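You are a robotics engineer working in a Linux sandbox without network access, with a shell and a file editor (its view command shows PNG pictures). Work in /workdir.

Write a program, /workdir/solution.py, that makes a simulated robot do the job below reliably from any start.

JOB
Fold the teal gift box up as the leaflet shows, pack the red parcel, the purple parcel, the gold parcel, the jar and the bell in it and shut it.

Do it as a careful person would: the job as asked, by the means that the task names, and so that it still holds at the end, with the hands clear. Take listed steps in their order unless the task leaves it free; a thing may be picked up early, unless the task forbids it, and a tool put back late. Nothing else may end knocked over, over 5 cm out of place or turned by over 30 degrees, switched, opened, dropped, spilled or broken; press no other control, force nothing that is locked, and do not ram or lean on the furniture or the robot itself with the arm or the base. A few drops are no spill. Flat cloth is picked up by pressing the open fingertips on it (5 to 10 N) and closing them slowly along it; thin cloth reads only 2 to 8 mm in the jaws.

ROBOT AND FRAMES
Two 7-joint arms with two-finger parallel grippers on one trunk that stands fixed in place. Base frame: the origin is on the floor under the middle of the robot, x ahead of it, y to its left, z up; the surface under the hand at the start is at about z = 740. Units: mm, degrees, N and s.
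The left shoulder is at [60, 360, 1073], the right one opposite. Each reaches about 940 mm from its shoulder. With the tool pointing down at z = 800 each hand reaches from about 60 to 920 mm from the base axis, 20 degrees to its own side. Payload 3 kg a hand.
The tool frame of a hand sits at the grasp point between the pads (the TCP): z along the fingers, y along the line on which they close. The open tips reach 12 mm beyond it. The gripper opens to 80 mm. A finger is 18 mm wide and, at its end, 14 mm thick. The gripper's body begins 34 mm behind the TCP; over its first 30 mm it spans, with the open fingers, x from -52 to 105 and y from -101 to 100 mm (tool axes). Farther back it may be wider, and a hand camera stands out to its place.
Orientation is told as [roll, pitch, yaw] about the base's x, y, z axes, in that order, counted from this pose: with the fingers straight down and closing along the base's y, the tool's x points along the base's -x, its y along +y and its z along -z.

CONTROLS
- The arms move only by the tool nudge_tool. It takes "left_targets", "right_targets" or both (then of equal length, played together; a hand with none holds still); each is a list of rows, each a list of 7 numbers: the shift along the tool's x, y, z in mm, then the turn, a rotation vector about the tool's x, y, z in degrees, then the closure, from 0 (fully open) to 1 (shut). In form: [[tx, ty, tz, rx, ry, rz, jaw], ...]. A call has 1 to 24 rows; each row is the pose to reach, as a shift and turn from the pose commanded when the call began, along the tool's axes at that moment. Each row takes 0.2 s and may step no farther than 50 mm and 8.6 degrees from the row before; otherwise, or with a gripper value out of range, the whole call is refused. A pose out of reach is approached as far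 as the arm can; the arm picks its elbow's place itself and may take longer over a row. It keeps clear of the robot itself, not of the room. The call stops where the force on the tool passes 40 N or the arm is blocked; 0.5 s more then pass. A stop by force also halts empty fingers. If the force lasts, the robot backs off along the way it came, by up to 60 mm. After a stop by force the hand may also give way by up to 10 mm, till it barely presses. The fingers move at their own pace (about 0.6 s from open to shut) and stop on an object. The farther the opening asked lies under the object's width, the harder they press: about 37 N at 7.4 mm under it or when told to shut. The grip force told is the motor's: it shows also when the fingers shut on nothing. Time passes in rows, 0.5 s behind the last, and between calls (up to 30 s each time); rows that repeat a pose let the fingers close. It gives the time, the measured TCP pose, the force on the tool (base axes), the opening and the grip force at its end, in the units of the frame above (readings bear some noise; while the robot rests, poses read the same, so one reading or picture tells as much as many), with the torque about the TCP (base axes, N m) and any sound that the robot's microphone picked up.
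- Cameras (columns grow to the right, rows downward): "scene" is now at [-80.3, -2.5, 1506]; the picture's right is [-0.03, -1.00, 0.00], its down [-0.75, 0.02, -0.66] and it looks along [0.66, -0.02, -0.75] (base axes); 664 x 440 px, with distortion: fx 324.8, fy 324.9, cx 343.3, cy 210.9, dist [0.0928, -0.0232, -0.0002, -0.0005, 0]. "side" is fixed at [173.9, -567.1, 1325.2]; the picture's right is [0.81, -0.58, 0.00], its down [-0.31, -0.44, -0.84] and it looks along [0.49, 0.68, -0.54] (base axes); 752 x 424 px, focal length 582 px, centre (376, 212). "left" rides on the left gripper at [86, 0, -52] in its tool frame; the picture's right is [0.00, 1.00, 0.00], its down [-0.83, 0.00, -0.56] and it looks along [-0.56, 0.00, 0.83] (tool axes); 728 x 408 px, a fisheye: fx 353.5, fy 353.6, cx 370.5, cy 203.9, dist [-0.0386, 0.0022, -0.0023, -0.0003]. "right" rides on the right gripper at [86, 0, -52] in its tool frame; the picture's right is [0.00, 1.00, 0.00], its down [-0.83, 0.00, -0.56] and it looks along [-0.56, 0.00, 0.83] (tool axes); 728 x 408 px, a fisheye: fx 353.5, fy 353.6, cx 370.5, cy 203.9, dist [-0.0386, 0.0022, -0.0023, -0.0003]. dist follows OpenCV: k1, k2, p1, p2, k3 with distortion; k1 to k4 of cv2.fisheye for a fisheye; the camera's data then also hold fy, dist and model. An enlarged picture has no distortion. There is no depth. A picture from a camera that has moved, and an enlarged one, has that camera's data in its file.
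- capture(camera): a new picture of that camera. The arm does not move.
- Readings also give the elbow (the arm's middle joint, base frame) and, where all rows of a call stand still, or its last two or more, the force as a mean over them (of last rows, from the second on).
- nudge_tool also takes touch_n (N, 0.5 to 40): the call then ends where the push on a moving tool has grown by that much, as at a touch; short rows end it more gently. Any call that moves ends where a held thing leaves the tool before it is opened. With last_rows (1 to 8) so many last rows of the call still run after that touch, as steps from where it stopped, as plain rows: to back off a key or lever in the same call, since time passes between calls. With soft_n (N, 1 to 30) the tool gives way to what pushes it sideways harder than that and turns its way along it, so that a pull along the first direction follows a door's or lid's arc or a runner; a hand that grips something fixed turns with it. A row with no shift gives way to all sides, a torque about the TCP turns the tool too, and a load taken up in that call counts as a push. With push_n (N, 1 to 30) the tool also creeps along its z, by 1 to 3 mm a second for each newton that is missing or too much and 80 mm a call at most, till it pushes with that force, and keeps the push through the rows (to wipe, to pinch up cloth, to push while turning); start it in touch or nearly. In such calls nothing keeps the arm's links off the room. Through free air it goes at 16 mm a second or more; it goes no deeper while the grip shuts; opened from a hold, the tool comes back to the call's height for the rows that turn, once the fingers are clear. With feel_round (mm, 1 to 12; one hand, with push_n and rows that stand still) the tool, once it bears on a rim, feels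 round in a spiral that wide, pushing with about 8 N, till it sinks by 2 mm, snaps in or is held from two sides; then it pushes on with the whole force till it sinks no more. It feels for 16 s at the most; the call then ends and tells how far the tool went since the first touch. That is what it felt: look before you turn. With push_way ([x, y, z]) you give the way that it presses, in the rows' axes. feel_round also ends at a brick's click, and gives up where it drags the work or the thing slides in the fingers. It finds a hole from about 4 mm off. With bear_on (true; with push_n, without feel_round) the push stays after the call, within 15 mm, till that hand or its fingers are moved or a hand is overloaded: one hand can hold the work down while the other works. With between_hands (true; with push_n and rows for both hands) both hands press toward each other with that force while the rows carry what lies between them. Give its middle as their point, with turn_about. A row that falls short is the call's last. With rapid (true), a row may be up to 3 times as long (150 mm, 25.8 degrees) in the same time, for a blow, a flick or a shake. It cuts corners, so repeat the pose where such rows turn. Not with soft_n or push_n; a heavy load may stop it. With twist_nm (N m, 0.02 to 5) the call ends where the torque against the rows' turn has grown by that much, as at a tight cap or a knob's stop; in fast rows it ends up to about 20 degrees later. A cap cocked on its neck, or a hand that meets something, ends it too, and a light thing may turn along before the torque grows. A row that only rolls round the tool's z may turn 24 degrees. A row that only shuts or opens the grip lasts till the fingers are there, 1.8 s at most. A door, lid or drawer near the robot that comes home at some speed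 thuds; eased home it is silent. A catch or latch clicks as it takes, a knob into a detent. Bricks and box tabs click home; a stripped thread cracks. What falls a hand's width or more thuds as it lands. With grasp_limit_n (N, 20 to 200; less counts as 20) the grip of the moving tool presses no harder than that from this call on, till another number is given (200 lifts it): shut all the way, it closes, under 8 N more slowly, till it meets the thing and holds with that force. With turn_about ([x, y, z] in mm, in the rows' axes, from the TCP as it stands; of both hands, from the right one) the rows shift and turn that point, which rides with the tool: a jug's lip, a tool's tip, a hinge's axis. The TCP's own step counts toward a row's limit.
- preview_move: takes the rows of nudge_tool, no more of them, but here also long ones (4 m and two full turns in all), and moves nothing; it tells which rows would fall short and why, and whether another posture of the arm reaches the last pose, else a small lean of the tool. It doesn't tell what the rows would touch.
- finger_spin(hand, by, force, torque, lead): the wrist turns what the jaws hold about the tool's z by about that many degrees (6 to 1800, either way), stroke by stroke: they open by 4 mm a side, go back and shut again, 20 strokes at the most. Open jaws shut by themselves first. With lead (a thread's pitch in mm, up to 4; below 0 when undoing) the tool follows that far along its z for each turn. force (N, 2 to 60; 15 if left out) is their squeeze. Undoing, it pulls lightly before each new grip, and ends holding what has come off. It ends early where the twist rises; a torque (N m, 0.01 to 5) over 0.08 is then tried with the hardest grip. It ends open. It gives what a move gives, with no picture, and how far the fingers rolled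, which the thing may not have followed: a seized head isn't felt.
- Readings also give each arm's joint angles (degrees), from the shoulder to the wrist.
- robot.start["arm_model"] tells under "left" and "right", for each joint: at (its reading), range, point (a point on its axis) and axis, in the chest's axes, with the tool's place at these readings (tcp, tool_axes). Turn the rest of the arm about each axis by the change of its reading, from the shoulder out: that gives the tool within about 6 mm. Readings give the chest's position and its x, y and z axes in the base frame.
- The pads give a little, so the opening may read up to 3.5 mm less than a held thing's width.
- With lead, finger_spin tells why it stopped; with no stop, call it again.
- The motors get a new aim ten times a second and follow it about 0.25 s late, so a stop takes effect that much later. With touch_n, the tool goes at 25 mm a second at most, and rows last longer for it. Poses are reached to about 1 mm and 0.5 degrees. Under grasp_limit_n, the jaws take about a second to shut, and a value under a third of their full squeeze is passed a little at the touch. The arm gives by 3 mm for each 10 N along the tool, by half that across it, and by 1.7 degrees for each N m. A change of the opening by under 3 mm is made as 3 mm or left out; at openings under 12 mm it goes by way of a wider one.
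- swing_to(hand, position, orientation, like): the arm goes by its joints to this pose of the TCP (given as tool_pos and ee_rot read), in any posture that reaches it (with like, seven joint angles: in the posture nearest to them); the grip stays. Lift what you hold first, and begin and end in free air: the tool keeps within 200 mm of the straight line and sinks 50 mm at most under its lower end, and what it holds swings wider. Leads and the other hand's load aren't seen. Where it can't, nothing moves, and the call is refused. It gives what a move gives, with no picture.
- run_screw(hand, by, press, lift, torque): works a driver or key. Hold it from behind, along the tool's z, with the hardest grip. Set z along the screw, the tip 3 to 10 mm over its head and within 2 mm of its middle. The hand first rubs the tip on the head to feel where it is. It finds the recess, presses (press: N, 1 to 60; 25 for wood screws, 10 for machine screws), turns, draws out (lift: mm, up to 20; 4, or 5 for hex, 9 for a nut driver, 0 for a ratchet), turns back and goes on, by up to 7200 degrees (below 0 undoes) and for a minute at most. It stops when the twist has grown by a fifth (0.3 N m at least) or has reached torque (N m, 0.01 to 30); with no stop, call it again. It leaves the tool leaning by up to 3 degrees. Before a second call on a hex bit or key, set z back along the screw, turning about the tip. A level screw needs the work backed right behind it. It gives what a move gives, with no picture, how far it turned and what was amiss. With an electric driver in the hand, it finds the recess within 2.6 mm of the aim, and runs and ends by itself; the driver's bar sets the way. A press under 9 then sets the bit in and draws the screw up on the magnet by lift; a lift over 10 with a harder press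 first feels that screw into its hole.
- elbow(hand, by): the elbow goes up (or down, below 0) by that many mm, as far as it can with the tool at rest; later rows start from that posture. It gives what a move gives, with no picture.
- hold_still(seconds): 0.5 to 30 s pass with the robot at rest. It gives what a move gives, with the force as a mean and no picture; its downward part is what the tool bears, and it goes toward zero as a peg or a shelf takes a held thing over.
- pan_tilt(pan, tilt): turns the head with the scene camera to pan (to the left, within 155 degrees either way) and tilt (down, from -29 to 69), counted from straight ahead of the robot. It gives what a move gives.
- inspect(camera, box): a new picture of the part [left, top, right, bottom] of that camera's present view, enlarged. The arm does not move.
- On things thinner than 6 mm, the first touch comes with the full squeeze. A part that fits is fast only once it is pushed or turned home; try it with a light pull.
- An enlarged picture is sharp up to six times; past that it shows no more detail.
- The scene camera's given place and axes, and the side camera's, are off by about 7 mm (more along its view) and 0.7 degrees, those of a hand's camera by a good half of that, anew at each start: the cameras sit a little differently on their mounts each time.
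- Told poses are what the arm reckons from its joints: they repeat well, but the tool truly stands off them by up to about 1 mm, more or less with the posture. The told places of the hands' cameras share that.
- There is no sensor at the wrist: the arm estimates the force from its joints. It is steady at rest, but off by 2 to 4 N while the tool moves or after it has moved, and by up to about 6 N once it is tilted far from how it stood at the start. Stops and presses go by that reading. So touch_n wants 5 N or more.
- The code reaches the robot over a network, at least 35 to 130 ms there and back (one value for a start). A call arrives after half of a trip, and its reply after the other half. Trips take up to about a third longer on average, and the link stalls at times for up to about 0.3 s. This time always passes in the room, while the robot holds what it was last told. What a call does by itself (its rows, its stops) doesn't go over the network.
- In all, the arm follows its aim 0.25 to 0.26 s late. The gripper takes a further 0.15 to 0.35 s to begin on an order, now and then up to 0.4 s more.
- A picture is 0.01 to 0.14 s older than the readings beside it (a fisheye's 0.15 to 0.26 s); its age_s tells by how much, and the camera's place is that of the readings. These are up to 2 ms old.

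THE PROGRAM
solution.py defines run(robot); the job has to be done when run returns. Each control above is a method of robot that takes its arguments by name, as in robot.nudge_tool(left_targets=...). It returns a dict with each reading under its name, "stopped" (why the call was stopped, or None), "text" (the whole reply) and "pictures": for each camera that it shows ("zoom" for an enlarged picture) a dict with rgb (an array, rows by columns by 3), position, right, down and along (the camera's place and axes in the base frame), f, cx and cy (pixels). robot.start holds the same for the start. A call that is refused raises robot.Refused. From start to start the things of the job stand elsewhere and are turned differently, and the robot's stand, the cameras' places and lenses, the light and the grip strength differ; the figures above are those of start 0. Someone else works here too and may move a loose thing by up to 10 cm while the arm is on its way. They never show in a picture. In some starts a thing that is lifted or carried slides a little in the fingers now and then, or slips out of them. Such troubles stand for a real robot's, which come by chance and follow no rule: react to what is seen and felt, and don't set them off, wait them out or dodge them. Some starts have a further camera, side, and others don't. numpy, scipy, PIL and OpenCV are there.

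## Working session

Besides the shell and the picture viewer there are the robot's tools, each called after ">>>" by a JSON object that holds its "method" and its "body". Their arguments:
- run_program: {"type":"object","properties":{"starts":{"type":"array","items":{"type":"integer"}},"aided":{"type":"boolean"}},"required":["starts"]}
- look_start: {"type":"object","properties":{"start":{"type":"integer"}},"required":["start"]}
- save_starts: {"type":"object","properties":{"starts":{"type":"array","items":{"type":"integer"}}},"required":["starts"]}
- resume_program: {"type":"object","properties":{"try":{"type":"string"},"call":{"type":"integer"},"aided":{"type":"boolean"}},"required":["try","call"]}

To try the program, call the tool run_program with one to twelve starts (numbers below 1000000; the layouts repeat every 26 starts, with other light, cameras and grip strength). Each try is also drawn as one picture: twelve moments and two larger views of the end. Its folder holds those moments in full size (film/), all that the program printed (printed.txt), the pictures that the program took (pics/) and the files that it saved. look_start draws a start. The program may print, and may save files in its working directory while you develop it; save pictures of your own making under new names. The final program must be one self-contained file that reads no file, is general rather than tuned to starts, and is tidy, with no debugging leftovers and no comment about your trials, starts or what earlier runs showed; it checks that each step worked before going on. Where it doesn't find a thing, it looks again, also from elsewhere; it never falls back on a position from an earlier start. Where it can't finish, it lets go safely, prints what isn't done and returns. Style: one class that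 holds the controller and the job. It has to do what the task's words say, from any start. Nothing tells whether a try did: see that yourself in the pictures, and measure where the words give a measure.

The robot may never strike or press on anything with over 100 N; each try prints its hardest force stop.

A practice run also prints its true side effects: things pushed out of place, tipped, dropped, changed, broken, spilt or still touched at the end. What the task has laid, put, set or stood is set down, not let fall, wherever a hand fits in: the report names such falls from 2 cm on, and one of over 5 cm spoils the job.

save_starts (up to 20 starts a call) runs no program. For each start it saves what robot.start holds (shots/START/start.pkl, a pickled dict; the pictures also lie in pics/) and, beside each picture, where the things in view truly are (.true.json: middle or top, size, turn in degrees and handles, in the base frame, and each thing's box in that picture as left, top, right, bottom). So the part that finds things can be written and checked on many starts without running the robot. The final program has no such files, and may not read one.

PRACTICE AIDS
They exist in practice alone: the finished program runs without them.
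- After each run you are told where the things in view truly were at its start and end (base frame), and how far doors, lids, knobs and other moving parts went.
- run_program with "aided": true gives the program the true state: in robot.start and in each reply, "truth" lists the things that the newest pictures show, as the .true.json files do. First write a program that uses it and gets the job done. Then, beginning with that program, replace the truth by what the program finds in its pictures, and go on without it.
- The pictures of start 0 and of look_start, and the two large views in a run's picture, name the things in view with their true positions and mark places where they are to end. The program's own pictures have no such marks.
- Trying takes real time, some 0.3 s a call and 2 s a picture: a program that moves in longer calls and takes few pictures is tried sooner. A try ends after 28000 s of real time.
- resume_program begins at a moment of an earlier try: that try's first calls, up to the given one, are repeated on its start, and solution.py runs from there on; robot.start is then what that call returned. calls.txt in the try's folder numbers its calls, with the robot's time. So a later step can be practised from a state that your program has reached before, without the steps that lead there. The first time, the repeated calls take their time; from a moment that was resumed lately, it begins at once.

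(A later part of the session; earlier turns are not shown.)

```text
truly, at the start (base frame, mm): teal gift box middle [618.0, 169.0, 741.0], turned 3.0 degrees; red parcel middle [604.0, -206.0, 757.0], turned 92.0 degrees; teal gift box inside top [618.0, 170.0, 743.0], turned 3.0 degrees; purple parcel middle [589.0, -71.0, 757.0], turned -81.0 degrees; gold parcel middle [847.0, -56.0, 757.0], turned 58.0 degrees; jar middle [496.0, -165.0, 756.0], turned 104.0 degrees; bell middle [738.0, -137.0, 757.0], turned -148.0 degrees; teal gift box back wall middle [614.0, 265.0, 741.0], turned to -0.0 degrees (shut 90.0, open 0.0); teal gift box left side middle [474.0, 162.0, 741.0], turned to 0.0 degrees (shut 90.0, open 0.0); teal gift box left back ear middle [470.0, 258.0, 741.0], turned to 0.0 degrees (shut 90.0, open 0.0); teal gift box front wall middle [623.0, 72.0, 741.0], turned to -0.0 degrees (shut 90.0, open 0.0); teal gift box wall top middle [624.0, 46.0, 741.0], turned to -0.0 degrees (shut 90.0, open 0.0); teal gift box left front ear middle [479.0, 63.0, 741.0], turned to -0.0 degrees (shut 90.0, open 0.0); teal gift box lid middle [609.0, 357.0, 741.0], turned to 0.0 degrees (shut 90.0, open 0.0); teal gift box inner wall middle [625.0, 21.0, 741.0], turned to 0.0 degrees (shut 90.0, open 0.0); teal gift box right side middle [762.0, 176.0, 741.0], turned to 0.0 degrees (shut 90.0, open 0.0)
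truly, at the end (base frame, mm): teal gift box middle [523.0, 149.0, 741.0], turned -91.0 degrees; red parcel middle [535.0, 228.0, 760.0], turned -3.0 degrees; teal gift box inside top [525.0, 149.0, 743.0], turned -91.0 degrees; purple parcel middle [531.0, 178.0, 760.0], turned 177.0 degrees; gold parcel middle [527.0, 78.0, 760.0], turned -2.0 degrees; jar middle [504.0, 128.0, 759.0], turned 132.0 degrees; rattle middle [473.0, 665.0, 780.0], turned -90.0 degrees; red wheel with axle middle [518.0, -470.0, 768.0], turned -69.0 degrees; red wheel with axle middle [598.0, -470.0, 768.0], turned -69.0 degrees; yellow seat middle [503.0, -345.0, 751.0], turned 3.0 degrees; wooden elephant middle [714.0, -452.0, 791.0], turned -86.0 degrees; red saddle middle [598.0, -345.0, 760.0], turned -5.0 degrees; silver parcel middle [473.0, 780.0, 757.0], turned -88.0 degrees; teal gift box left side middle [525.0, 271.0, 764.0], turned to 90.2 degrees (shut 90.0, open 0.0); teal gift box left lid wing middle [530.0, 267.0, 767.0], turned to 87.7 degrees (shut 90.0, open 0.0); hamper tray middle [653.0, 740.0, 755.0], turned -90.0 degrees
truly, parts that move: teal gift box back wall turns from 90 (shut) to 0 (open) degrees: -0 at the start, -1.3 to 90.5 on the way, 87.4 at the end; teal gift box left side turns from 90 (shut) to 0 (open) degrees: 0 at the start, 0 to 159.4 on the way, 90.2 at the end; teal gift box left back ear turns from 90 (shut) to 0 (open) degrees: 0 at the start, -74.4 to 162.5 on the way, 89.4 at the end; teal gift box front wall turns from 90 (shut) to 0 (open) degrees: -0 at the start, -0.7 to 91.3 on the way, 89.4 at the end; teal gift box wall top turns from 90 (shut) to 0 (open) degrees: -0 at the start, -0 to 99.3 on the way, 82.9 at the end; teal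 gift box left front ear turns from 90 (shut) to 0 (open) degrees: -0 at the start, -74.4 to 159.3 on the way, 89.6 at the end; teal gift box lid turns from 90 (shut) to 0 (open) degrees: 0 at the start, -0.1 to 94.6 on the way, 94.6 at the end; teal gift box inner wall turns from 90 (shut) to 0 (open) degrees: 0 at the start, 0 to 109.6 on the way, 96.1 at the end

start 7: the program ran to its end; ended at 937 s after 634 calls; force stops 7, the hardest at 44 N; side effects: none; picture: runs/094_start7/film.png
truly, at the start (base frame, mm): teal gift box middle [666.0, 207.0, 741.0], turned -28.0 degrees; red parcel middle [825.0, -292.0, 757.0], turned -111.0 degrees; teal gift box inside top [667.0, 208.0, 743.0], turned -28.0 degrees; purple parcel middle [653.0, -138.0, 757.0], turned -75.0 degrees; gold parcel middle [894.0, -152.0, 757.0], turned -103.0 degrees; jar middle [559.0, -95.0, 756.0], turned 145.0 degrees; bell middle [614.0, -244.0, 757.0], turned -4.0 degrees; yellow seat middle [603.0, -395.0, 751.0], turned 3.0 degrees; red saddle middle [698.0, -395.0, 760.0], turned -5.0 degrees; teal gift box front wall middle [621.0, 121.0, 741.0], turned to -0.0 degrees (shut 90.0, open 0.0); teal gift box wall top middle [608.0, 98.0, 741.0], turned to -0.0 degrees (shut 90.0, open 0.0); teal gift box back wall middle [712.0, 292.0, 741.0], turned to -0.0 degrees (shut 90.0, open 0.0); teal gift box left side middle [539.0, 274.0, 741.0], turned to 0.0 degrees (shut 90.0, open 0.0); teal gift box inner wall middle [596.0, 76.0, 741.0], turned to 0.0 degrees (shut 90.0, open 0.0); teal gift box left front ear middle [492.0, 187.0, 741.0], turned to -0.0 degrees (shut 90.0, open 0.0); red wheel with axle middle [618.0, -520.0, 768.0], turned -69.0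 degrees
truly, at the end (base frame, mm): teal gift box middle [578.0, 174.0, 741.0], turned -93.0 degrees; red parcel middle [592.0, 254.0, 760.0], turned 177.0 degrees; teal gift box inside top [580.0, 174.0, 743.0], turned -93.0 degrees; purple parcel middle [589.0, 202.0, 760.0], turned 177.0 degrees; gold parcel middle [581.0, 99.0, 760.0], turned 178.0 degrees; jar middle [555.0, 151.0, 759.0], turned 164.0 degrees; bell middle [611.0, 150.0, 760.0], turned 32.0 degrees; rattle middle [573.0, 615.0, 780.0], turned -90.0 degrees; red wheel with axle middle [618.0, -520.0, 768.0], turned -69.0 degrees; yellow seat middle [603.0, -395.0, 751.0], turned 3.0 degrees; red wheel with axle middle [698.0, -520.0, 768.0], turned -69.0 degrees; silver parcel middle [573.0, 730.0, 757.0], turned -88.0 degrees; teal gift box left lid wing middle [684.0, 296.0, 846.0], turned to 51.8 degrees (shut 90.0, open 0.0); red saddle middle [698.0, -395.0, 760.0], turned -5.0 degrees; teal gift box left side middle [584.0, 295.0, 764.0], turned to 91.7 degrees (shut 90.0, open 0.0); teal gift box left front ear middle [512.0, 270.0, 763.0], turned to 89.6 degrees (shut 90.0, open 0.0)
truly, parts that move: teal gift box front wall turns from 90 (shut) to 0 (open) degrees: -0 at the start, -0.2 to 91.3 on the way, 89.4 at the end; teal gift box wall top turns from 90 (shut) to 0 (open) degrees: -0 at the start, -0.1 to 99.2 on the way, 81.5 at the end; teal gift box back wall turns from 90 (shut) to 0 (open) degrees: -0 at the start, -1.6 to 71.7 on the way, 67.8 at the end; teal gift box left side turns from 90 (shut) to 0 (open) degrees: 0 at the start, 0 to 159.1 on the way, 91.7 at the end; teal gift box inner wall turns from 90 (shut) to 0 (open) degrees: 0 at the start, 0 to 109.3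 on the way, 97.5 at the end; teal gift box left front ear turns from 90 (shut) to 0 (open) degrees: -0 at the start, -73.3 to 157.8 on the way, 89.6 at the end; teal gift box left lid wing turns from 90 (shut) to 0 (open) degrees: 0 at the start, 0 to 93.3 on the way, 51.8 at the end; teal gift box left back ear turns from 90 (shut) to 0 (open) degrees: 0 at the start, -73.3 to 160.6 on the way, 89.1 at the end

start 8: the program ran to its end; ended at 753 s after 484 calls; force stops 0; side effects: none; picture: runs/094_start8/film.png
truly, at the start (base frame, mm): teal gift box middle [702.0, 175.0, 741.0], turned 4.0 degrees; red parcel middle [621.0, -204.0, 757.0], turned 32.0 degrees; teal gift box inside top [702.0, 177.0, 743.0], turned 4.0 degrees; purple parcel middle [520.0, -185.0, 757.0], turned -86.0 degrees; gold parcel middle [752.0, -160.0, 757.0], turned 86.0 degrees; jar middle [600.0, -60.0, 756.0], turned 53.0 degrees; bell middle [843.0, -145.0, 757.0], turned -6.0 degrees; yellow seat middle [553.0, -395.0, 751.0], turned 3.0 degrees; red saddle middle [648.0, -395.0, 760.0], turned -5.0 degrees; teal gift box left back ear middle [551.0, 260.0, 741.0], turned to 0.0 degrees (shut 90.0, open 0.0); red wheel with axle middle [568.0, -520.0, 768.0], turned -69.0 degrees; teal gift box left side middle [558.0, 165.0, 741.0], turned to 0.0 degrees (shut 90.0, open 0.0); teal gift box back wall middle [695.0, 271.0, 741.0], turned to -0.0 degrees (shut 90.0, open 0.0); teal gift box left lid wing middle [554.0, 356.0, 741.0], turned to 0.0 degrees (shut 90.0, open 0.0); red wheel with axle middle [648.0, -520.0, 768.0], turned -69.0 degrees; teal gift box lid middle [688.0, 363.0, 741.0], turned to 0.0 degrees (shut 90.0, open 0.0)
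truly, at the end (base frame, mm): teal gift box middle [542.0, 155.0, 741.0], turned -90.0 degrees; red parcel middle [549.0, 233.0, 760.0], turned -1.0 degrees; teal gift box inside top [544.0, 155.0, 743.0], turned -90.0 degrees; purple parcel middle [547.0, 183.0, 760.0], turned 179.0 degrees; gold parcel middle [549.0, 84.0, 760.0], turned 0.0 degrees; jar middle [522.0, 132.0, 759.0], turned 74.0 degrees; bell middle [575.0, 133.0, 760.0], turned 26.0 degrees; rattle middle [523.0, 615.0, 780.0], turned -90.0 degrees; red wheel with axle middle [568.0, -520.0, 768.0], turned -69.0 degrees; red wheel with axle middle [648.0, -520.0, 768.0], turned -69.0 degrees; yellow seat middle [553.0, -395.0, 751.0], turned 3.0 degrees; silver parcel middle [523.0, 730.0, 757.0], turned -88.0 degrees; red saddle middle [648.0, -395.0, 760.0], turned -5.0 degrees; wooden elephant middle [764.0, -502.0, 791.0], turned -86.0 degrees; teal gift box left side middle [543.0, 277.0, 764.0], turned to 89.9 degrees (shut 90.0, open 0.0); teal gift box left lid wing middle [547.0, 273.0, 769.0], turned to 87.6 degrees (shut 90.0, open 0.0)
truly, parts that move: teal gift box left back ear turns from 90 (shut) to 0 (open) degrees: 0 at the start, -73.5 to 161.4 on the way, 89.4 at the end; teal gift box left side turns from 90 (shut) to 0 (open) degrees: 0 at the start, 0 to 159.1 on the way, 89.9 at the end; teal gift box back wall turns from 90 (shut) to 0 (open) degrees: -0 at the start, -1.5 to 90.5 on the way, 87.2 at the end; teal gift box left lid wing turns from 90 (shut) to 0 (open) degrees: 0 at the start, 0 to 94 on the way, 87.6 at the end; teal gift box lid turns from 90 (shut) to 0 (open) degrees: 0 at the start, -0.2 to 93.3 on the way, 93.3 at the end; teal gift box lid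 flap turns from 90 (shut) to 0 (open) degrees: 0 at the start, -2.3 to 117 on the way, 86.2 at the end; teal gift box front wall turns from 90 (shut) to 0 (open) degrees: -0 at the start, -0.2 to 91.3 on the way, 89.4 at the end; teal gift box right back ear turns from 90 (shut) to 0 (open) degrees: 0 at the start, -72.2 to 160.3 on the way, 89.4 at the end

start 11: the program ran to its end; ended at 755 s after 508 calls; force stops 1, the hardest at 40 N; side effects: none; picture: runs/094_start11/film.png
truly, at the start (base frame, mm): teal gift box middle [643.0, 151.0, 741.0], turned 8.0 degrees; red parcel middle [519.0, -153.0, 757.0], turned 127.0 degrees; teal gift box inside top [643.0, 153.0, 743.0], turned 8.0 degrees; purple parcel middle [649.0, -58.0, 757.0], turned -178.0 degrees; gold parcel middle [903.0, -130.0, 757.0], turned 158.0 degrees; jar middle [765.0, -83.0, 756.0], turned -78.0 degrees; bell middle [681.0, -208.0, 757.0], turned 112.0 degrees; yellow seat middle [553.0, -345.0, 751.0], turned 3.0 degrees; red saddle middle [648.0, -345.0, 760.0], turned -5.0 degrees; teal gift box back wall middle [630.0, 247.0, 741.0], turned to -0.0 degrees (shut 90.0, open 0.0); teal gift box lid middle [617.0, 338.0, 741.0], turned to 0.0 degrees (shut 90.0, open 0.0); red wheel with axle middle [568.0, -470.0, 768.0], turned -69.0 degrees; teal gift box left back ear middle [487.0, 227.0, 741.0], turned to 0.0 degrees (shut 90.0, open 0.0); red wheel with axle middle [648.0, -470.0, 768.0], turned -69.0 degrees; teal gift box left lid wing middle [484.0, 322.0, 741.0], turned to 0.0 degrees (shut 90.0, open 0.0); teal gift box lid flap middle [605.0, 424.0, 741.0], turned to 0.0 degrees (shut 90.0, open 0.0)
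truly, at the end (base frame, mm): teal gift box middle [547.0, 196.0, 741.0], turned -90.0 degrees; red parcel middle [553.0, 271.0, 760.0], turned 180.0 degrees; teal gift box inside top [549.0, 196.0, 743.0], turned -90.0 degrees; purple parcel middle [549.0, 202.0, 760.0], turned 180.0 degrees; gold parcel middle [903.0, -130.0, 757.0], turned 158.0 degrees; jar middle [765.0, -83.0, 756.0], turned -78.0 degrees; bell middle [681.0, -208.0, 757.0], turned 112.0 degrees; rattle middle [523.0, 665.0, 780.0], turned -90.0 degrees; red wheel with axle middle [568.0, -470.0, 768.0], turned -69.0 degrees; red wheel with axle middle [648.0, -470.0, 768.0], turned -69.0 degrees; yellow seat middle [553.0, -345.0, 751.0], turned 3.0 degrees; teal gift box left side middle [547.0, 317.0, 764.0], turned to 91.6 degrees (shut 90.0, open 0.0); teal gift box left front ear middle [476.0, 288.0, 763.0], turned to 89.6 degrees (shut 90.0, open 0.0); silver parcel middle [523.0, 780.0, 757.0], turned -88.0 degrees; teal gift box left lid wing middle [703.0, 324.0, 826.0], turned to 52.2 degrees (shut 90.0, open 0.0); red saddle middle [648.0, -345.0, 760.0], turned -5.0 degrees
truly, parts that move: teal gift box back wall turns from 90 (shut) to 0 (open) degrees: -0 at the start, -1.4 to 47.8 on the way, 39.3 at the end; teal gift box lid turns from 90 (shut) to 0 (open) degrees: 0 at the start, -0.1 to 12.8 on the way, 0.2 at the end; teal gift box left back ear turns from 90 (shut) to 0 (open) degrees: 0 at the start, -72.5 to 159.9 on the way, 88.7 at the end; teal gift box left lid wing turns from 90 (shut) to 0 (open) degrees: 0 at the start, 0 to 94.2 on the way, 52.2 at the end; teal gift box lid flap turns from 90 (shut) to 0 (open) degrees: 0 at the start, -2.8 to 105.8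 on the way, 59.1 at the end; teal gift box right back ear turns from 90 (shut) to 0 (open) degrees: 0 at the start, -72.6 to 160.5 on the way, 89.2 at the end; teal gift box front wall turns from 90 (shut) to 0 (open) degrees: -0 at the start, -0 to 91.3 on the way, 89.4 at the end; teal gift box right side turns from 90 (shut) to 0 (open) degrees: 0 at the start, 0 to 158.8 on the way, 91.6 at the end

start 14: the program ran to its end; ended at 733 s after 470 calls; force stops 0; side effects: none; picture: runs/094_start14/film.png
truly, at the start (base frame, mm): teal gift box middle [557.0, 154.0, 741.0], turned 14.0 degrees; red parcel middle [775.0, -287.0, 757.0], turned -75.0 degrees; teal gift box inside top [557.0, 156.0, 743.0], turned 14.0 degrees; purple parcel middle [591.0, -122.0, 757.0], turned -80.0 degrees; gold parcel middle [717.0, -150.0, 757.0], turned -84.0 degrees; jar middle [520.0, -267.0, 756.0], turned 157.0 degrees; bell middle [820.0, -150.0, 757.0], turned 93.0 degrees; red saddle middle [598.0, -395.0, 760.0], turned -5.0 degrees; teal gift box back wall middle [534.0, 248.0, 741.0], turned to -0.0 degrees (shut 90.0, open 0.0); yellow seat middle [503.0, -395.0, 751.0], turned 3.0 degrees; teal gift box lid middle [512.0, 337.0, 741.0], turned to -0.0 degrees (shut 90.0, open 0.0); teal gift box left back ear middle [395.0, 213.0, 741.0], turned to 0.0 degrees (shut 90.0, open 0.0); teal gift box left side middle [417.0, 120.0, 741.0], turned to 0.0 degrees (shut 90.0, open 0.0); red wheel with axle middle [518.0, -520.0, 768.0], turned -69.0 degrees; red wheel with axle middle [598.0, -520.0, 768.0], turned -69.0 degrees; teal gift box right back ear middle [674.0, 282.0, 741.0], turned to 0.0 degrees (shut 90.0, open 0.0)
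truly, at the end (base frame, mm): teal gift box middle [490.0, 156.0, 741.0], turned -91.0 degrees; red parcel middle [499.0, 233.0, 760.0], turned 179.0 degrees; teal gift box inside top [492.0, 156.0, 743.0], turned -91.0 degrees; purple parcel middle [496.0, 183.0, 760.0], turned 179.0 degrees; gold parcel middle [498.0, 83.0, 760.0], turned 179.0 degrees; jar middle [472.0, 134.0, 759.0], turned -166.0 degrees; bell middle [523.0, 134.0, 760.0], turned 127.0 degrees; rattle middle [473.0, 615.0, 780.0], turned -90.0 degrees; red wheel with axle middle [518.0, -520.0, 768.0], turned -69.0 degrees; red wheel with axle middle [598.0, -520.0, 768.0], turned -69.0 degrees; yellow seat middle [503.0, -395.0, 751.0], turned 3.0 degrees; red saddle middle [598.0, -395.0, 760.0], turned -5.0 degrees; silver parcel middle [473.0, 730.0, 757.0], turned -88.0 degrees; wooden elephant middle [714.0, -501.0, 791.0], turned -86.0 degrees; hamper tray middle [653.0, 690.0, 755.0], turned -90.0 degrees; teal gift box left side middle [491.0, 277.0, 764.0], turned to 90.6 degrees (shut 90.0, open 0.0)
truly, parts that move: teal gift box back wall turns from 90 (shut) to 0 (open) degrees: -0 at the start, -1.4 to 90.5 on the way, 87.3 at the end; teal gift box lid turns from 90 (shut) to 0 (open) degrees: -0 at the start, -0.1 to 94.8 on the way, 94.8 at the end; teal gift box left back ear turns from 90 (shut) to 0 (open) degrees: 0 at the start, -73.9 to 160.2 on the way, 89.4 at the end; teal gift box left side turns from 90 (shut) to 0 (open) degrees: 0 at the start, 0 to 159.3 on the way, 90.6 at the end; teal gift box right back ear turns from 90 (shut) to 0 (open) degrees: 0 at the start, -74.8 to 160.6 on the way, 89.4 at the end; teal gift box lid flap turns from 90 (shut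) to 0 (open) degrees: 0 at the start, -2.8 to 117.3 on the way, 84.8 at the end; teal gift box front wall turns from 90 (shut) to 0 (open) degrees: -0 at the start, -0 to 91.2 on the way, 89.4 at the end; teal gift box wall top turns from 90 (shut) to 0 (open) degrees: -0 at the start, -0 to 99.2 on the way, 82.4 at the end

start 16: the program ran to its end; ended at 49 s after 33 calls; force stops 0; side effects: none; picture: runs/094_start16/film.png
truly, at the start (base frame, mm): teal gift box middle [494.0, 215.0, 741.0], turned -5.0 degrees; red parcel middle [560.0, -41.0, 757.0], turned 110.0 degrees; teal gift box inside top [494.0, 217.0, 743.0], turned -5.0 degrees; purple parcel middle [629.0, -195.0, 757.0], turned 131.0 degrees; gold parcel middle [670.0, -65.0, 757.0], turned -3.0 degrees; jar middle [416.0, -87.0, 756.0], turned 151.0 degrees; bell middle [771.0, -152.0, 757.0], turned -109.0 degrees; teal gift box right side middle [638.0, 203.0, 741.0], turned to 0.0 degrees (shut 90.0, open 0.0); teal gift box right back ear middle [646.0, 299.0, 741.0], turned to 0.0 degrees (shut 90.0, open 0.0); teal gift box right front ear middle [630.0, 104.0, 741.0], turned to -0.0 degrees (shut 90.0, open 0.0); teal gift box back wall middle [502.0, 311.0, 741.0], turned to -0.0 degrees (shut 90.0, open 0.0); wish box leaflet middle [882.0, 186.0, 873.0], turned -94.0 degrees; red saddle middle [548.0, -295.0, 760.0], turned -5.0 degrees; wooden elephant middle [664.0, -402.0, 791.0], turned -86.0 degrees; teal gift box front wall middle [486.0, 118.0, 741.0], turned to -0.0 degrees (shut 90.0, open 0.0); teal gift box right lid wing middle [643.0, 395.0, 741.0], turned to 0.0 degrees (shut 90.0, open 0.0)
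truly, at the end (base frame, mm): teal gift box middle [494.0, 215.0, 741.0], turned -5.0 degrees; red parcel middle [560.0, -41.0, 757.0], turned 110.0 degrees; teal gift box inside top [494.0, 217.0, 743.0], turned -5.0 degrees; purple parcel middle [629.0, -195.0, 757.0], turned 131.0 degrees; gold parcel middle [670.0, -65.0, 757.0], turned -3.0 degrees; jar middle [416.0, -87.0, 756.0], turned 151.0 degrees; bell middle [771.0, -152.0, 757.0], turned -109.0 degrees; teal gift box lid flap middle [517.0, 489.0, 741.0], turned to 0.0 degrees (shut 90.0, open 0.0); red wheel with axle middle [468.0, -420.0, 768.0], turned -69.0 degrees; rattle middle [423.0, 715.0, 780.0], turned -90.0 degrees; red wheel with axle middle [548.0, -420.0, 768.0], turned -69.0 degrees; teal gift box lid middle [510.0, 403.0, 741.0], turned to 0.0 degrees (shut 90.0, open 0.0); wooden elephant middle [664.0, -402.0, 791.0], turned -86.0 degrees; teal gift box left lid wing middle [376.0, 416.0, 741.0], turned to 0.0 degrees (shut 90.0, open 0.0); teal gift box right lid wing middle [643.0, 395.0, 741.0], turned to 0.0 degrees (shut 90.0, open 0.0); red saddle middle [548.0, -295.0, 760.0], turned -5.0 degrees
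truly, parts that move: teal gift box right side turns from 90 (shut) to 0 (open) degrees: 0 at the start, 0 to 0 on the way, 0 at the end; teal gift box right back ear turns from 90 (shut) to 0 (open) degrees: 0 at the start, 0 to 0 on the way, 0 at the end; teal gift box right front ear turns from 90 (shut) to 0 (open) degrees: -0 at the start, -0 to -0 on the way, -0 at the end; teal gift box back wall turns from 90 (shut) to 0 (open) degrees: -0 at the start, -0 to -0 on the way, -0 at the end; teal gift box front wall turns from 90 (shut) to 0 (open) degrees: -0 at the start, -0 to -0 on the way, -0 at the end; teal gift box right lid wing turns from 90 (shut) to 0 (open) degrees: 0 at the start, 0 to 0 on the way, 0 at the end; teal gift box lid flap turns from 90 (shut) to 0 (open) degrees: 0 at the start, 0 to 0 on the way, 0 at the end; teal gift box lid turns from 90 (shut) to 0 (open) degrees: 0 at the start, 0 to 0 on the way, 0 at the end

start 18: the program ran to its end; ended at 757 s after 506 calls; force stops 0; side effects: none; picture: runs/094_start18/film.png
truly, at the start (base frame, mm): teal gift box middle [629.0, 172.0, 741.0], turned 28.0 degrees; red parcel middle [530.0, -164.0, 757.0], turned 60.0 degrees; teal gift box inside top [628.0, 173.0, 743.0], turned 28.0 degrees; purple parcel middle [652.0, -197.0, 757.0], turned -30.0 degrees; gold parcel middle [758.0, -132.0, 757.0], turned -84.0 degrees; jar middle [757.0, -26.0, 756.0], turned 14.0 degrees; bell middle [772.0, -255.0, 757.0], turned -52.0 degrees; teal gift box left back ear middle [457.0, 191.0, 741.0], turned to 0.0 degrees (shut 90.0, open 0.0); teal gift box back wall middle [584.0, 258.0, 741.0], turned to -0.0 degrees (shut 90.0, open 0.0); teal gift box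 left lid wing middle [421.0, 279.0, 741.0], turned to 0.0 degrees (shut 90.0, open 0.0); teal gift box lid middle [542.0, 339.0, 741.0], turned to -0.0 degrees (shut 90.0, open 0.0); teal gift box left side middle [501.0, 105.0, 741.0], turned to 0.0 degrees (shut 90.0, open 0.0); teal gift box lid flap middle [501.0, 416.0, 741.0], turned to 0.0 degrees (shut 90.0, open 0.0); red saddle middle [648.0, -395.0, 760.0], turned -5.0 degrees; yellow seat middle [553.0, -395.0, 751.0], turned 3.0 degrees; teal gift box right back ear middle [712.0, 324.0, 741.0], turned to 0.0 degrees (shut 90.0, open 0.0)
truly, at the end (base frame, mm): teal gift box middle [544.0, 233.0, 741.0], turned -90.0 degrees; teal gift box inside top [545.0, 233.0, 743.0], turned -90.0 degrees; purple parcel middle [547.0, 261.0, 760.0], turned 0.0 degrees; gold parcel middle [551.0, 162.0, 760.0], turned 180.0 degrees; jar middle [524.0, 209.0, 759.0], turned 39.0 degrees; bell middle [575.0, 211.0, 760.0], turned -11.0 degrees; rattle middle [523.0, 615.0, 780.0], turned -90.0 degrees; red wheel with axle middle [568.0, -520.0, 768.0], turned -69.0 degrees; red wheel with axle middle [648.0, -520.0, 768.0], turned -69.0 degrees; yellow seat middle [553.0, -395.0, 751.0], turned 3.0 degrees; teal gift box left lid wing middle [548.0, 351.0, 769.0], turned to 87.6 degrees (shut 90.0, open 0.0); teal gift box left side middle [544.0, 355.0, 764.0], turned to 90.0 degrees (shut 90.0, open 0.0); silver parcel middle [523.0, 730.0, 757.0], turned -88.0 degrees; teal gift box left front ear middle [473.0, 326.0, 764.0], turned to 89.6 degrees (shut 90.0, open 0.0); red saddle middle [648.0, -395.0, 760.0], turned -5.0 degrees; teal gift box left back ear middle [615.0, 329.0, 764.0], turned to 89.4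 degrees (shut 90.0, open 0.0)
truly, parts that move: teal gift box left back ear turns from 90 (shut) to 0 (open) degrees: 0 at the start, -73.5 to 159.9 on the way, 89.4 at the end; teal gift box back wall turns from 90 (shut) to 0 (open) degrees: -0 at the start, -1.3 to 90.5 on the way, 87.5 at the end; teal gift box left lid wing turns from 90 (shut) to 0 (open) degrees: 0 at the start, 0 to 93.7 on the way, 87.6 at the end; teal gift box lid turns from 90 (shut) to 0 (open) degrees: -0 at the start, -0.1 to 92.4 on the way, 92.4 at the end; teal gift box left side turns from 90 (shut) to 0 (open) degrees: 0 at the start, 0 to 159.1 on the way, 90 at the end; teal gift box lid flap turns from 90 (shut) to 0 (open) degrees: 0 at the start, -2.1 to 115.2 on the way, 87.2 at the end; teal gift box right back ear turns from 90 (shut) to 0 (open) degrees: 0 at the start, -73.5 to 159.5 on the way, 89.4 at the end; teal gift box right lid wing turns from 90 (shut) to 0 (open) degrees: 0 at the start, 0 to 99.6 on the way, 87.8 at the end

start 1036: the program ran to its end; ended at 738 s after 501 calls; force stops 1, the hardest at 40 N; side effects: none; picture: runs/094_start1036/film.png
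truly, at the start (base frame, mm): teal gift box middle [624.0, 137.0, 741.0], turned 13.0 degrees; red parcel middle [517.0, -176.0, 757.0], turned -88.0 degrees; teal gift box inside top [624.0, 139.0, 743.0], turned 13.0 degrees; purple parcel middle [592.0, -138.0, 757.0], turned -88.0 degrees; gold parcel middle [789.0, -227.0, 757.0], turned 17.0 degrees; jar middle [443.0, -190.0, 756.0], turned -75.0 degrees; bell middle [695.0, -138.0, 757.0], turned 152.0 degrees; red saddle middle [598.0, -395.0, 760.0], turned -5.0 degrees; yellow seat middle [503.0, -395.0, 751.0], turned 3.0 degrees; red wheel with axle middle [598.0, -520.0, 768.0], turned -69.0 degrees; red wheel with axle middle [518.0, -520.0, 768.0], turned -69.0 degrees; teal gift box back wall middle [602.0, 231.0, 741.0], turned to -0.0 degrees (shut 90.0, open 0.0); teal gift box left back ear middle [462.0, 197.0, 741.0], turned to 0.0 degrees (shut 90.0, open 0.0); teal gift box lid middle [580.0, 320.0, 741.0], turned to 0.0 degrees (shut 90.0, open 0.0); teal gift box left lid wing middle [449.0, 292.0, 741.0], turned to 0.0 degrees (shut 90.0, open 0.0); wooden elephant middle [714.0, -502.0, 791.0], turned -86.0 degrees
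truly, at the end (base frame, mm): teal gift box middle [490.0, 172.0, 741.0], turned -90.0 degrees; red parcel middle [498.0, 252.0, 760.0], turned 179.0 degrees; teal gift box inside top [491.0, 172.0, 743.0], turned -90.0 degrees; purple parcel middle [495.0, 202.0, 760.0], turned 179.0 degrees; gold parcel middle [495.0, 101.0, 760.0], turned -1.0 degrees; jar middle [471.0, 152.0, 759.0], turned -48.0 degrees; bell middle [524.0, 153.0, 760.0], turned -177.0 degrees; rattle middle [473.0, 615.0, 780.0], turned -90.0 degrees; red wheel with axle middle [518.0, -520.0, 768.0], turned -69.0 degrees; red wheel with axle middle [598.0, -520.0, 768.0], turned -69.0 degrees; yellow seat middle [503.0, -395.0, 751.0], turned 3.0 degrees; red saddle middle [598.0, -395.0, 760.0], turned -5.0 degrees; wooden elephant middle [714.0, -502.0, 791.0], turned -86.0 degrees; silver parcel middle [473.0, 730.0, 757.0], turned -88.0 degrees; teal gift box left lid wing middle [495.0, 290.0, 768.0], turned to 87.8 degrees (shut 90.0, open 0.0); teal gift box left side middle [490.0, 294.0, 764.0], turned to 90.7 degrees (shut 90.0, open 0.0)
truly, parts that move: teal gift box back wall turns from 90 (shut) to 0 (open) degrees: -0 at the start, -1.4 to 90.5 on the way, 87.3 at the end; teal gift box left back ear turns from 90 (shut) to 0 (open) degrees: 0 at the start, -75.5 to 159.1 on the way, 89.4 at the end; teal gift box lid turns from 90 (shut) to 0 (open) degrees: 0 at the start, -0.1 to 94 on the way, 94 at the end; teal gift box left lid wing turns from 90 (shut) to 0 (open) degrees: 0 at the start, -0.2 to 104.3 on the way, 87.8 at the end; teal gift box lid flap turns from 90 (shut) to 0 (open) degrees: 0 at the start, -2 to 114.8 on the way, 85.6 at the end; teal gift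 box front wall turns from 90 (shut) to 0 (open) degrees: -0 at the start, -0 to 91.2 on the way, 89.4 at the end; teal gift box right side turns from 90 (shut) to 0 (open) degrees: 0 at the start, 0 to 159.3 on the way, 89.8 at the end; teal gift box left side turns from 90 (shut) to 0 (open) degrees: 0 at the start, 0 to 159.8 on the way, 90.7 at the end

start 1029: the program ran to its end; ended at 901 s after 664 calls; force stops 4, the hardest at 54 N; side effects: none; picture: runs/094_start1029/film.png
truly, at the start (base frame, mm): teal gift box middle [712.0, 212.0, 741.0], turned 17.0 degrees; red parcel middle [594.0, -11.0, 757.0], turned 12.0 degrees; teal gift box inside top [712.0, 214.0, 743.0], turned 17.0 degrees; purple parcel middle [690.0, -199.0, 757.0], turned 44.0 degrees; gold parcel middle [812.0, -119.0, 757.0], turned 54.0 degrees; jar middle [731.0, -17.0, 756.0], turned 89.0 degrees; bell middle [603.0, -94.0, 757.0], turned 66.0 degrees; teal gift box left back ear middle [546.0, 261.0, 741.0], turned to 0.0 degrees (shut 90.0, open 0.0); teal gift box left side middle [575.0, 170.0, 741.0], turned to 0.0 degrees (shut 90.0, open 0.0); yellow seat middle [553.0, -295.0, 751.0], turned 3.0 degrees; red saddle middle [648.0, -295.0, 760.0], turned -5.0 degrees; teal gift box left lid wing middle [528.0, 355.0, 741.0], turned to 0.0 degrees (shut 90.0, open 0.0); teal gift box back wall middle [684.0, 305.0, 741.0], turned to -0.0 degrees (shut 90.0, open 0.0); teal gift box left front ear middle [604.0, 75.0, 741.0], turned to -0.0 degrees (shut 90.0, open 0.0); red wheel with axle middle [568.0, -420.0, 768.0], turned -69.0 degrees; teal gift box lid middle [656.0, 392.0, 741.0], turned to 0.0 degrees (shut 90.0, open 0.0)
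truly, at the end (base frame, mm): teal gift box middle [535.0, 196.0, 741.0], turned -91.0 degrees; red parcel middle [553.0, 275.0, 760.0], turned -2.0 degrees; teal gift box inside top [537.0, 196.0, 743.0], turned -91.0 degrees; purple parcel middle [550.0, 224.0, 760.0], turned -2.0 degrees; gold parcel middle [549.0, 122.0, 760.0], turned 0.0 degrees; jar middle [519.0, 172.0, 759.0], turned 102.0 degrees; bell middle [576.0, 172.0, 760.0], turned 88.0 degrees; rattle middle [523.0, 715.0, 780.0], turned -90.0 degrees; red wheel with axle middle [568.0, -420.0, 768.0], turned -69.0 degrees; teal gift box left lid wing middle [638.0, 321.0, 846.0], turned to 52.4 degrees (shut 90.0, open 0.0); red wheel with axle middle [648.0, -420.0, 768.0], turned -69.0 degrees; teal gift box left side middle [538.0, 316.0, 764.0], turned to 91.7 degrees (shut 90.0, open 0.0); teal gift box left front ear middle [467.0, 290.0, 763.0], turned to 89.6 degrees (shut 90.0, open 0.0); yellow seat middle [553.0, -295.0, 751.0], turned 3.0 degrees; teal gift box left back ear middle [609.0, 289.0, 763.0], turned to 89.0 degrees (shut 90.0, open 0.0); teal gift box lid flap middle [640.0, 193.0, 921.0], turned to 58.7 degrees (shut 90.0, open 0.0)
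truly, parts that move: teal gift box left back ear turns from 90 (shut) to 0 (open) degrees: 0 at the start, -71.9 to 160.9 on the way, 89 at the end; teal gift box left side turns from 90 (shut) to 0 (open) degrees: 0 at the start, 0 to 158.7 on the way, 91.7 at the end; teal gift box left lid wing turns from 90 (shut) to 0 (open) degrees: 0 at the start, 0 to 93.9 on the way, 52.4 at the end; teal gift box back wall turns from 90 (shut) to 0 (open) degrees: -0 at the start, -1.7 to 76.2 on the way, 67.8 at the end; teal gift box left front ear turns from 90 (shut) to 0 (open) degrees: -0 at the start, -72 to 160.4 on the way, 89.6 at the end; teal gift box lid turns from 90 (shut) to 0 (open) degrees: 0 at the start, -0.2 to 72 on the way, 40.5 at the end; teal gift box lid flap turns from 90 (shut) to 0 (open) degrees: 0 at the start, -2.9 to 105.6 on the way, 58.7 at the end; teal gift box front wall turns from 90 (shut) to 0 (open) degrees: -0 at the start, -0.5 to 91.3 on the way, 89.4 at the end
```

```bash
cd /workdir && ./q 150 '!!|STOP|Error|shut\?' | cut -c1-170
```

```text
01:57:51
== 094_start1029
 #236 lock_front:1095 STOP stopped in row 5 (right hand): the held thing left the tool; the commanded pose is now the measured one
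 #468 shut? False BW38/39 LID2/0 FL/59
 #488 enter_wings:1519 STOP stopped in row 8 (left hand): the force on the tool passed its limit at 43 N (the readings are from after the stop); the c
!! shut: stopped in row 8 (left hand): the force on the tool passed its limit at 43 N (the readings are from after the stop); the commanded pose is no
!! shut: the box is not seen well
 #547 shut? False BW65/42 LID3/33 FL/59
 #567 enter_wings:1519 STOP stopped in row 5 (left hand): the force on the tool passed its limit at 54 N (the readings are from after the stop); the c
!! shut: stopped in row 5 (left hand): the force on the tool passed its limit at 54 N (the readings are from after the stop); the commanded pose is no
!! shut: the box has been moved
 #615 shut? False BW59/43 LID18/38 FL/59
 #634 enter_wings:1518 STOP stopped in row 6 (right hand): the force on the tool passed its limit at 40 N (the readings are from after the stop); the 
!! shut: stopped in row 6 (right hand): the force on the tool passed its limit at 40 N (the readings are from after the stop); the commanded pose is n
 #643 shut? False BW65/69 LID16/40 FL/59
 #660 enter_wings:1518 STOP stopped in row 6 (right hand): the force on the tool passed its limit at 44 N (the readings are from after the stop); the 
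!! shut: stopped in row 6 (right hand): the force on the tool passed its limit at 44 N (the readings are from after the stop); the commanded pose is n
!! Not done: shut the box
== 094_start1036
!! rock: the side's edge has slipped off the finger
!! rock: the side's edge is not between the fingers
 #94 back_off:629 STOP stopped in row 2 (right hand): the force on the tool passed its limit at 40 N (the readings are from after the stop); the comma
 #245 lock_front:1095 STOP stopped in row 5 (right hand): the held thing left the tool; the commanded pose is now the measured one
!! pack_presents: the gold parcel has been moved
 #454 shut? False BW39/39 LID1/0 FL/60
 #499 shut? True BW87/87 LID94/94 FL/86
!! Done.
== 094_start11
 #121 push_side:979 STOP stopped in row 3 (left hand): the force on the tool passed its limit at 40 N (the readings are from after the stop); the comm
!! fold_side: stopped in row 3 (left hand): the force on the tool passed its limit at 40 N (the readings are from after the stop); the commanded pose 
 #385 lower:574 STOP short by 4.0 mm and 0.0 degrees)
!! pack_presents: a finger has met something beside the gold parcel
 #396 lower:574 STOP short by 4.0 mm and 0.0 degrees)
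!! pack_presents: a finger has met something beside the gold parcel
 #407 lower:574 STOP short by 4.0 mm and 0.0 degrees)
!! pack_presents: a finger has met something beside the gold parcel
 #418 lower:574 STOP short by 4.0 mm and 0.0 degrees)
!! pack_presents: a finger has met something beside the gold parcel
 #429 lower:574 STOP short by 4.0 mm and 0.0 degrees)
!! pack_presents: a finger has met something beside the gold parcel
 #440 lower:574 STOP short by 4.0 mm and 0.0 degrees)
!! pack_presents: a finger has met something beside the gold parcel
 #451 lower:574 STOP short by 4.0 mm and 0.0 degrees)
!! pack_presents: a finger has met something beside the gold parcel
 #462 lower:574 STOP short by 4.0 mm and 0.0 degrees)
!! pack_presents: a finger has met something beside the gold parcel
 #473 lower:574 STOP short by 4.0 mm and 0.0 degrees)
!! pack_presents: a finger has met something beside the gold parcel
 #484 lower:574 STOP short by 4.0 mm and 0.0 degrees)
!! pack_presents: a finger has met something beside the gold parcel
 #495 lower:574 STOP short by 4.0 mm and 0.0 degrees)
!! pack_presents: a finger has met something beside the gold parcel
 #506 lower:574 STOP short by 4.0 mm and 0.0 degrees)
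!! pack_presents: a finger has met something beside the gold parcel
!! Not done: pack the presents; shut the box
== 094_start14
!! rock: the side's edge has slipped off the finger
 #231 lock_front:1095 STOP stopped in row 5 (right hand): the held thing left the tool; the commanded pose is now the measured one
 #426 shut? False BW37/39 LID4/0 FL/59
 #468 shut? True BW88/87 LID94/95 FL/85
!! Done.
== 094_start16
!! lift_side: it found no way there; nothing moved
!! lift_side: it found no way there; nothing moved
!! lift_side: it found no way there; nothing moved
!! Not done: raise the left side; raise the right side; fold the right side and its ears; fold the left side and its ears; fold and lock the front wal
== 094_start18
 #219 lock_front:1095 STOP stopped in row 5 (right hand): the held thing left the tool; the commanded pose is now the measured one
 #220 lock_front:1095 STOP stopped in row 1 (right hand): the held thing left the tool; the commanded pose is now the measured one
 #459 shut? False BW36/40 LID5/0 FL/59
 #504 shut? True BW89/88 LID102/92 FL/87
!! Done.
== 094_start24
 #471 shut? False BW38/38 LID2/-0 FL/59
 #516 shut? True BW89/87 LID92/94 FL/86
!! Done.
== 094_start3
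!! rock: the side's edge has slipped off the finger
 #239 lock_front:1095 STOP stopped in row 5 (right hand): the held thing left the tool; the commanded pose is now the measured one
 #241 lock_front:1096 STOP stopped in row 3 (right hand): the held thing left the tool; the commanded pose is now the measured one
 #449 shut? False BW38/40 LID3/0 FL/59
 #494 shut? True BW88/87 LID93/94 FL/86
!! Done.
== 094_start53
 #256 lock_front:1095 STOP stopped in row 5 (right hand): the held thing left the tool; the commanded pose is now the measured one
!! pack_presents: the red parcel has been moved
 #536 shut? False BW37/39 LID5/0 FL/59
 #577 shut? True BW89/87 LID93/95 FL/85
!! Done.
== 094_start6
 #237 lock_front:1095 STOP stopped in row 5 (right hand): the held thing left the tool; the commanded pose is now the measured one
!! pack_presents: the red parcel has been moved
 #456 shut? False BW36/39 LID4/0 FL/59
 #501 shut? True BW88/87 LID94/95 FL/85
!! Done.
== 094_start7
 #37 prise:910 STOP stopped in row 3 (left hand): the force on the tool passed its limit at 40 N (the readings are from after the stop); the commanded
!! prise: stopped in row 3 (left hand): the force on the tool passed its limit at 40 N (the readings are from after the stop); the commanded pose is n
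 #48 rock:887 STOP stopped in row 8 (left hand): the held thing left the tool; the commanded pose is now the measured one
!! rock: the side's edge has slipped off the finger
 #246 lock_front:1096 STOP stopped in row 3 (right hand): the held thing left the tool; the commanded pose is now the measured one
 #371 pick:1352 STOP stopped in row 3 (right hand): the held thing left the tool; the commanded pose is now the measured one
!! pack_presents: stopped in row 3 (right hand): the held thing left the tool; the commanded pose is now the measured one
 #387 lower:574 STOP stopped in row 14 (right hand): the force on the tool changed by as much as was asked; the commanded pose now lies on the row's l
 #388 lower:574 STOP stopped in row 3 (right hand): the force on the tool changed by as much as was asked; the commanded pose now lies on the row's li
 #464 shut? False BW39/39 LID2/0 FL/59
 #483 enter_wings:1518 STOP stopped in row 6 (right hand): the force on the tool passed its limit at 44 N (the readings are from after the stop); the 
!! shut: stopped in row 6 (right hand): the force on the tool passed its limit at 44 N (the readings are from after the stop); the commanded pose is n
 #493 shut? False BW63/71 LID9/37 FL/59
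 #512 enter_wings:1518 STOP stopped in row 6 (right hand): the force on the tool passed its limit at 44 N (the readings are from after the stop); the 
!! shut: stopped in row 6 (right hand): the force on the tool passed its limit at 44 N (the readings are from after the stop); the commanded pose is n
 #523 shut? False BW63/71 LID15/38 FL/59
 #543 enter_wings:1519 STOP stopped in row 4 (left hand): the force on the tool passed its limit at 40 N (the readings are from after the stop); the c
!! shut: stopped in row 4 (left hand): the force on the tool passed its limit at 40 N (the readings are from after the stop); the commanded pose is no
 #552 shut? False BW52/68 LID32/41 FL/59
 #572 enter_wings:1519 STOP stopped in row 2 (right hand): the force on the tool passed its limit at 42 N (the readings are from after the stop); the 
!! shut: stopped in row 2 (right hand): the force on the tool passed its limit at 42 N (the readings are from after the stop); the commanded pose is n
 #583 shut? False BW63/66 LID19/41 FL/59
 #602 enter_wings:1518 STOP stopped in row 6 (right hand): the force on the tool passed its limit at 43 N (the readings are from after the stop); the 
!! shut: stopped in row 6 (right hand): the force on the tool passed its limit at 43 N (the readings are from after the stop); the commanded pose is n
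 #612 shut? False BW64/68 LID18/41 FL/59
 #631 enter_wings:1518 STOP stopped in row 6 (right hand): the force on the tool passed its limit at 43 N (the readings are from after the stop); the 
!! shut: stopped in row 6 (right hand): the force on the tool passed its limit at 43 N (the readings are from after the stop); the commanded pose is n
!! Not done: shut the box
== 094_start8
 #216 lock_front:1095 STOP stopped in row 5 (right hand): the held thing left the tool; the commanded pose is now the measured one
 #217 lock_front:1095 STOP stopped in row 1 (right hand): the held thing left the tool; the commanded pose is now the measured one
 #387 set_aside:1391 STOP stopped in row 3 (right hand): the held thing left the tool; the commanded pose is now the measured one
!! pack_presents: stopped in row 3 (right hand): the held thing left the tool; the commanded pose is now the measured one
 #437 shut? False BW38/39 LID3/0 FL/59
 #482 shut? True BW88/87 LID103/93 FL/86
!! Done.
```

```bash
cd /workdir && W=200 ./f 94_7 464 486; echo; W=200 ./f 94_1029 468 490; echo; W=200 ./f 94_8 437 460
```

```text
 #464 shut? False BW39/39 LID2/0 FL/59
#465 t725 tip_lid:1496 R(-50 -104 38) F(0 -2 2) w80.0 g0 LF90 FW89 WT81 IW98 LS92 RF90 LB89 RS91 BW39
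#466 t728 tip_lid:1497 L(-73 241 137) F(-2 -1 -0) w0.0 g35 LF90 FW89 WT81 IW98 FL59 LW52 LID0 LS92 RF90
 #467 conf (596 151 -90) d(0 -2 0) sh0.03 err(-1.1 -1.4 0.1) 
#474 t730 tip_lid:1499 L(-74 232 137) F(-1 0 -1) w0.0 g34 R(-50 -89 38) F(1 -2 2) w80.0 g0 LF90 WT81 FW89 IW98 FL59 LW52 LS92 LID0 RF90
#475 t734 tip_lid:1501 L(-73 16 160) F(0 -2 3) w0.0 g35 LF90 WT81 FW89 IW98 FL59 LW52 LID67 LS92 RF90
#476 t738 tip_lid:1502 R(240 40 172) F(1 -3 1) w80.0 g0 FL59 LW52 LID68 RW52 LS92 LB89 WT81 LF90 BW61
 #477 look (597 150 -90) d(1 -0 0) sh0.65 err(0.1 -0.2 0.3) LID43/68
#480 t741 tip_lid:1508 R(110 16 124) F(-0 2 2) w80.0 g0 RW52 FL59 LW52 RS91 LID63 RB89 RF90 LS92 LB89
#481 t744 tip_lid:1509 L(-199 70 232) F(-0 -0 -0) w79.8 g0 RW52 RS91 RB89 LID59 FL59 RF90 WT81 LW52 BW72
#482 t747 tip_lid:1511 L(-109 15 123) F(-0 0 -0) w80.0 g0 LW52 RW52 LS92 RS91 LID57 LB89 RB89 FL59 LF90
#483 t749 enter_wings:1518 L(-105 15 123) F(-4 0 2) w80.0 g0 R(105 17 123) F(3 -1 2) w80.0 g0 RW63 LW63 LS92 RS92 LID58 FL59 RB89 LB89 LF90
 #483 enter_wings:1518 STOP row 6 (right hand): the force on the tool passed its limit at 44 N (the readings are from after the stop)
#484 t751 back_off:629 L(-125 31 234) F(0 -3 -1) w79.8 g0 RW56 RS92 RB89 LID56 FL59 RF90 LW52 BW71 WT81
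#485 t754 back_off:629 R(125 35 234) F(-1 -0 1) w80.0 g0 RW52 LW52 FL59 LID37 LS92 RS92 LB89 RB89 LF90
#485 t754 shut 
#486 t757 station:706 L(-190 100 292) F(0 -2 -1) w79.8 g0 R(150 -130 152) F(1 -1 1) w80.0 g0 RF90 RS92 LW52 WT81 FW89 IW98 FL59 RW52 RB89

 #468 shut? False BW38/39 LID2/0 FL/59
#469 t686 tip_lid:1496 R(-50 -103 39) F(-1 0 -1) w79.9 g0 LF90 FW89 WT82 IW97 LS92 RF90 LB89 RS92 BW39
#470 t688 tip_lid:1497 L(-75 241 138) F(1 0 -0) w0.0 g27 LF90 FW89 WT82 IW97 FL59 LW52 LS92 LID0 RF90
 #471 conf (549 236 -90) d(2 -0 0) sh0.06 err(0.6 0.8 0.1) 
#478 t690 tip_lid:1499 L(-76 231 138) F(1 0 -0) w0.0 g26 R(-50 -90 38) F(0 -1 -1) w79.9 g0 LF90 WT82 FW89 IW97 FL59 LW52 LS92 LID0 RF90
#479 t694 tip_lid:1501 L(-75 17 161) F(3 -2 1) w0.0 g27 LF90 WT82 FW89 IW97 FL59 LW52 LID61 LS92 RF90
#480 t698 tip_lid:1502 R(240 40 172) F(0 0 -1) w79.9 g0 FL59 LW52 LID62 RW52 LS92 LB89 WT82 LF90 BW67
 #481 look (550 239 -90) d(-0 1 -0) sh0.57 err(-1.6 1.3 -0.1) LID42/62
#484 t700 tip_lid:1508 R(110 16 124) F(2 0 0) w79.9 g0 RW52 LW52 FL59 LID55 RS92 RB89 RF90 LS92 LB89
#485 t703 tip_lid:1509 L(-201 70 232) F(0 0 0) w79.9 g0 RW52 RS92 LID53 RB89 FL59 RF90 WT82 BW76 LW52
#486 t706 tip_lid:1511 L(-110 16 123) F(1 0 -0) w79.9 g0 LW52 RW52 LS92 RS92 LID52 RB89 LB89 FL59 RF90
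#487 t708 enter_wings:1518 L(-88 12 120) F(-7 -1 3) w79.9 g1 R(87 13 120) F(12 -3 2) w79.9 g0 LW86 RW98 LID53 FL59 LS92 RS92 RB89 LB89 LF90
#488 t710 enter_wings:1519 L(-96 -3 109) F(-2 0 -1) w79.9 g0 R(90 -4 109) F(5 -1 -4) w79.9 g0 LW76 RW98 LID53 LS89 RB89 RS92 LB89 FL59 LF90
 #488 enter_wings:1519 STOP row 8 (left hand): the force on the tool passed its limit at 43 N (the readings are from after the stop)
#489 t712 back_off:629 L(-116 0 223) F(1 -0 -2) w79.9 g0 RW85 RB89 LID50 RS92 FL59 LW52 BW75 RF90 WT82
#490 t715 back_off:629 R(111 1 224) F(1 -1 -2) w79.9 g0 RW56 LW52 FL59 LID33 LS89 LB89 RB89 RS92 LF90
#490 t715 shut 

 #437 shut? False BW38/39 LID3/0 FL/59
#438 t681 tip_lid:1496 R(-50 -103 38) F(-0 0 -1) w79.4 g0 LF90 FW89 WT82 IW98 LS92 RF90 LB89 RS92 BW39
#439 t683 tip_lid:1497 L(-76 240 137) F(-1 0 -1) w0.0 g32 LF90 FW89 WT82 IW98 FL59 LW52 LS92 LID0 RF90
 #440 conf (547 152 -90) d(-0 0 -0) sh0.05 err(-1.5 0.4 0.2) 
#447 t686 tip_lid:1499 L(-75 230 137) F(-2 1 -1) w0.0 g32 R(-50 -89 38) F(-1 -1 -0) w79.4 g0 LF90 WT82 FW89 IW98 FL59 LW52 LS92 LID0 RF90
#448 t690 tip_lid:1501 L(-76 17 160) F(-2 0 3) w0.0 g32 LF90 WT82 FW89 IW97 FL59 LW52 LID62 LS92 RF90
#449 t694 tip_lid:1502 R(240 40 172) F(0 -0 0) w79.4 g0 LW52 FL59 LID51 RW52 LS92 LB89 WT82 LF90 BW77
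 #450 look (548 151 -90) d(1 1 0) sh0.62 err(-0.7 0.8 0.5) LID42/51
#453 t697 tip_lid:1508 R(110 16 124) F(-1 1 -1) w79.7 g0 RW52 LW52 FL59 LID49 RS92 RB89 RF90 LS92 LB89
#454 t699 tip_lid:1509 L(-201 70 231) F(-3 0 -0) w79.7 g0 RW52 RS92 LID49 RB89 FL59 RF90 WT82 BW79 LW52
#455 t702 tip_lid:1511 L(-111 15 123) F(-2 1 1) w79.7 g0 LW52 RW52 LS92 RS92 LID49 LB89 RB89 FL59 LF90
#456 t704 enter_wings:1518 L(-87 11 119) F(-9 2 0) w79.9 g1 R(86 12 120) F(8 -2 -0) w79.9 g2 LW88 RW102 LID50 FL59 LS92 RS92 LB89 RB89 LF90
#457 t707 enter_wings:1519 L(-111 -20 75) F(-2 2 3) w79.9 g2 R(110 -21 76) F(1 -1 -1) w79.4 g0 RW89 LW88 RS91 LS90 LF90 RF90 LB90 RB90 LID67
#458 t708 enter_wings:1521 R(136 4 132) F(-0 -0 -2) w79.4 g0 LW88 LS90 LF90 RW89 LB90 LID67 RS91 FL59 WT82
 #459 look (545 156 -90) d(-6 -3 -0) sh0.29 err(-1.4 1.0 0.1) LID71/67
```

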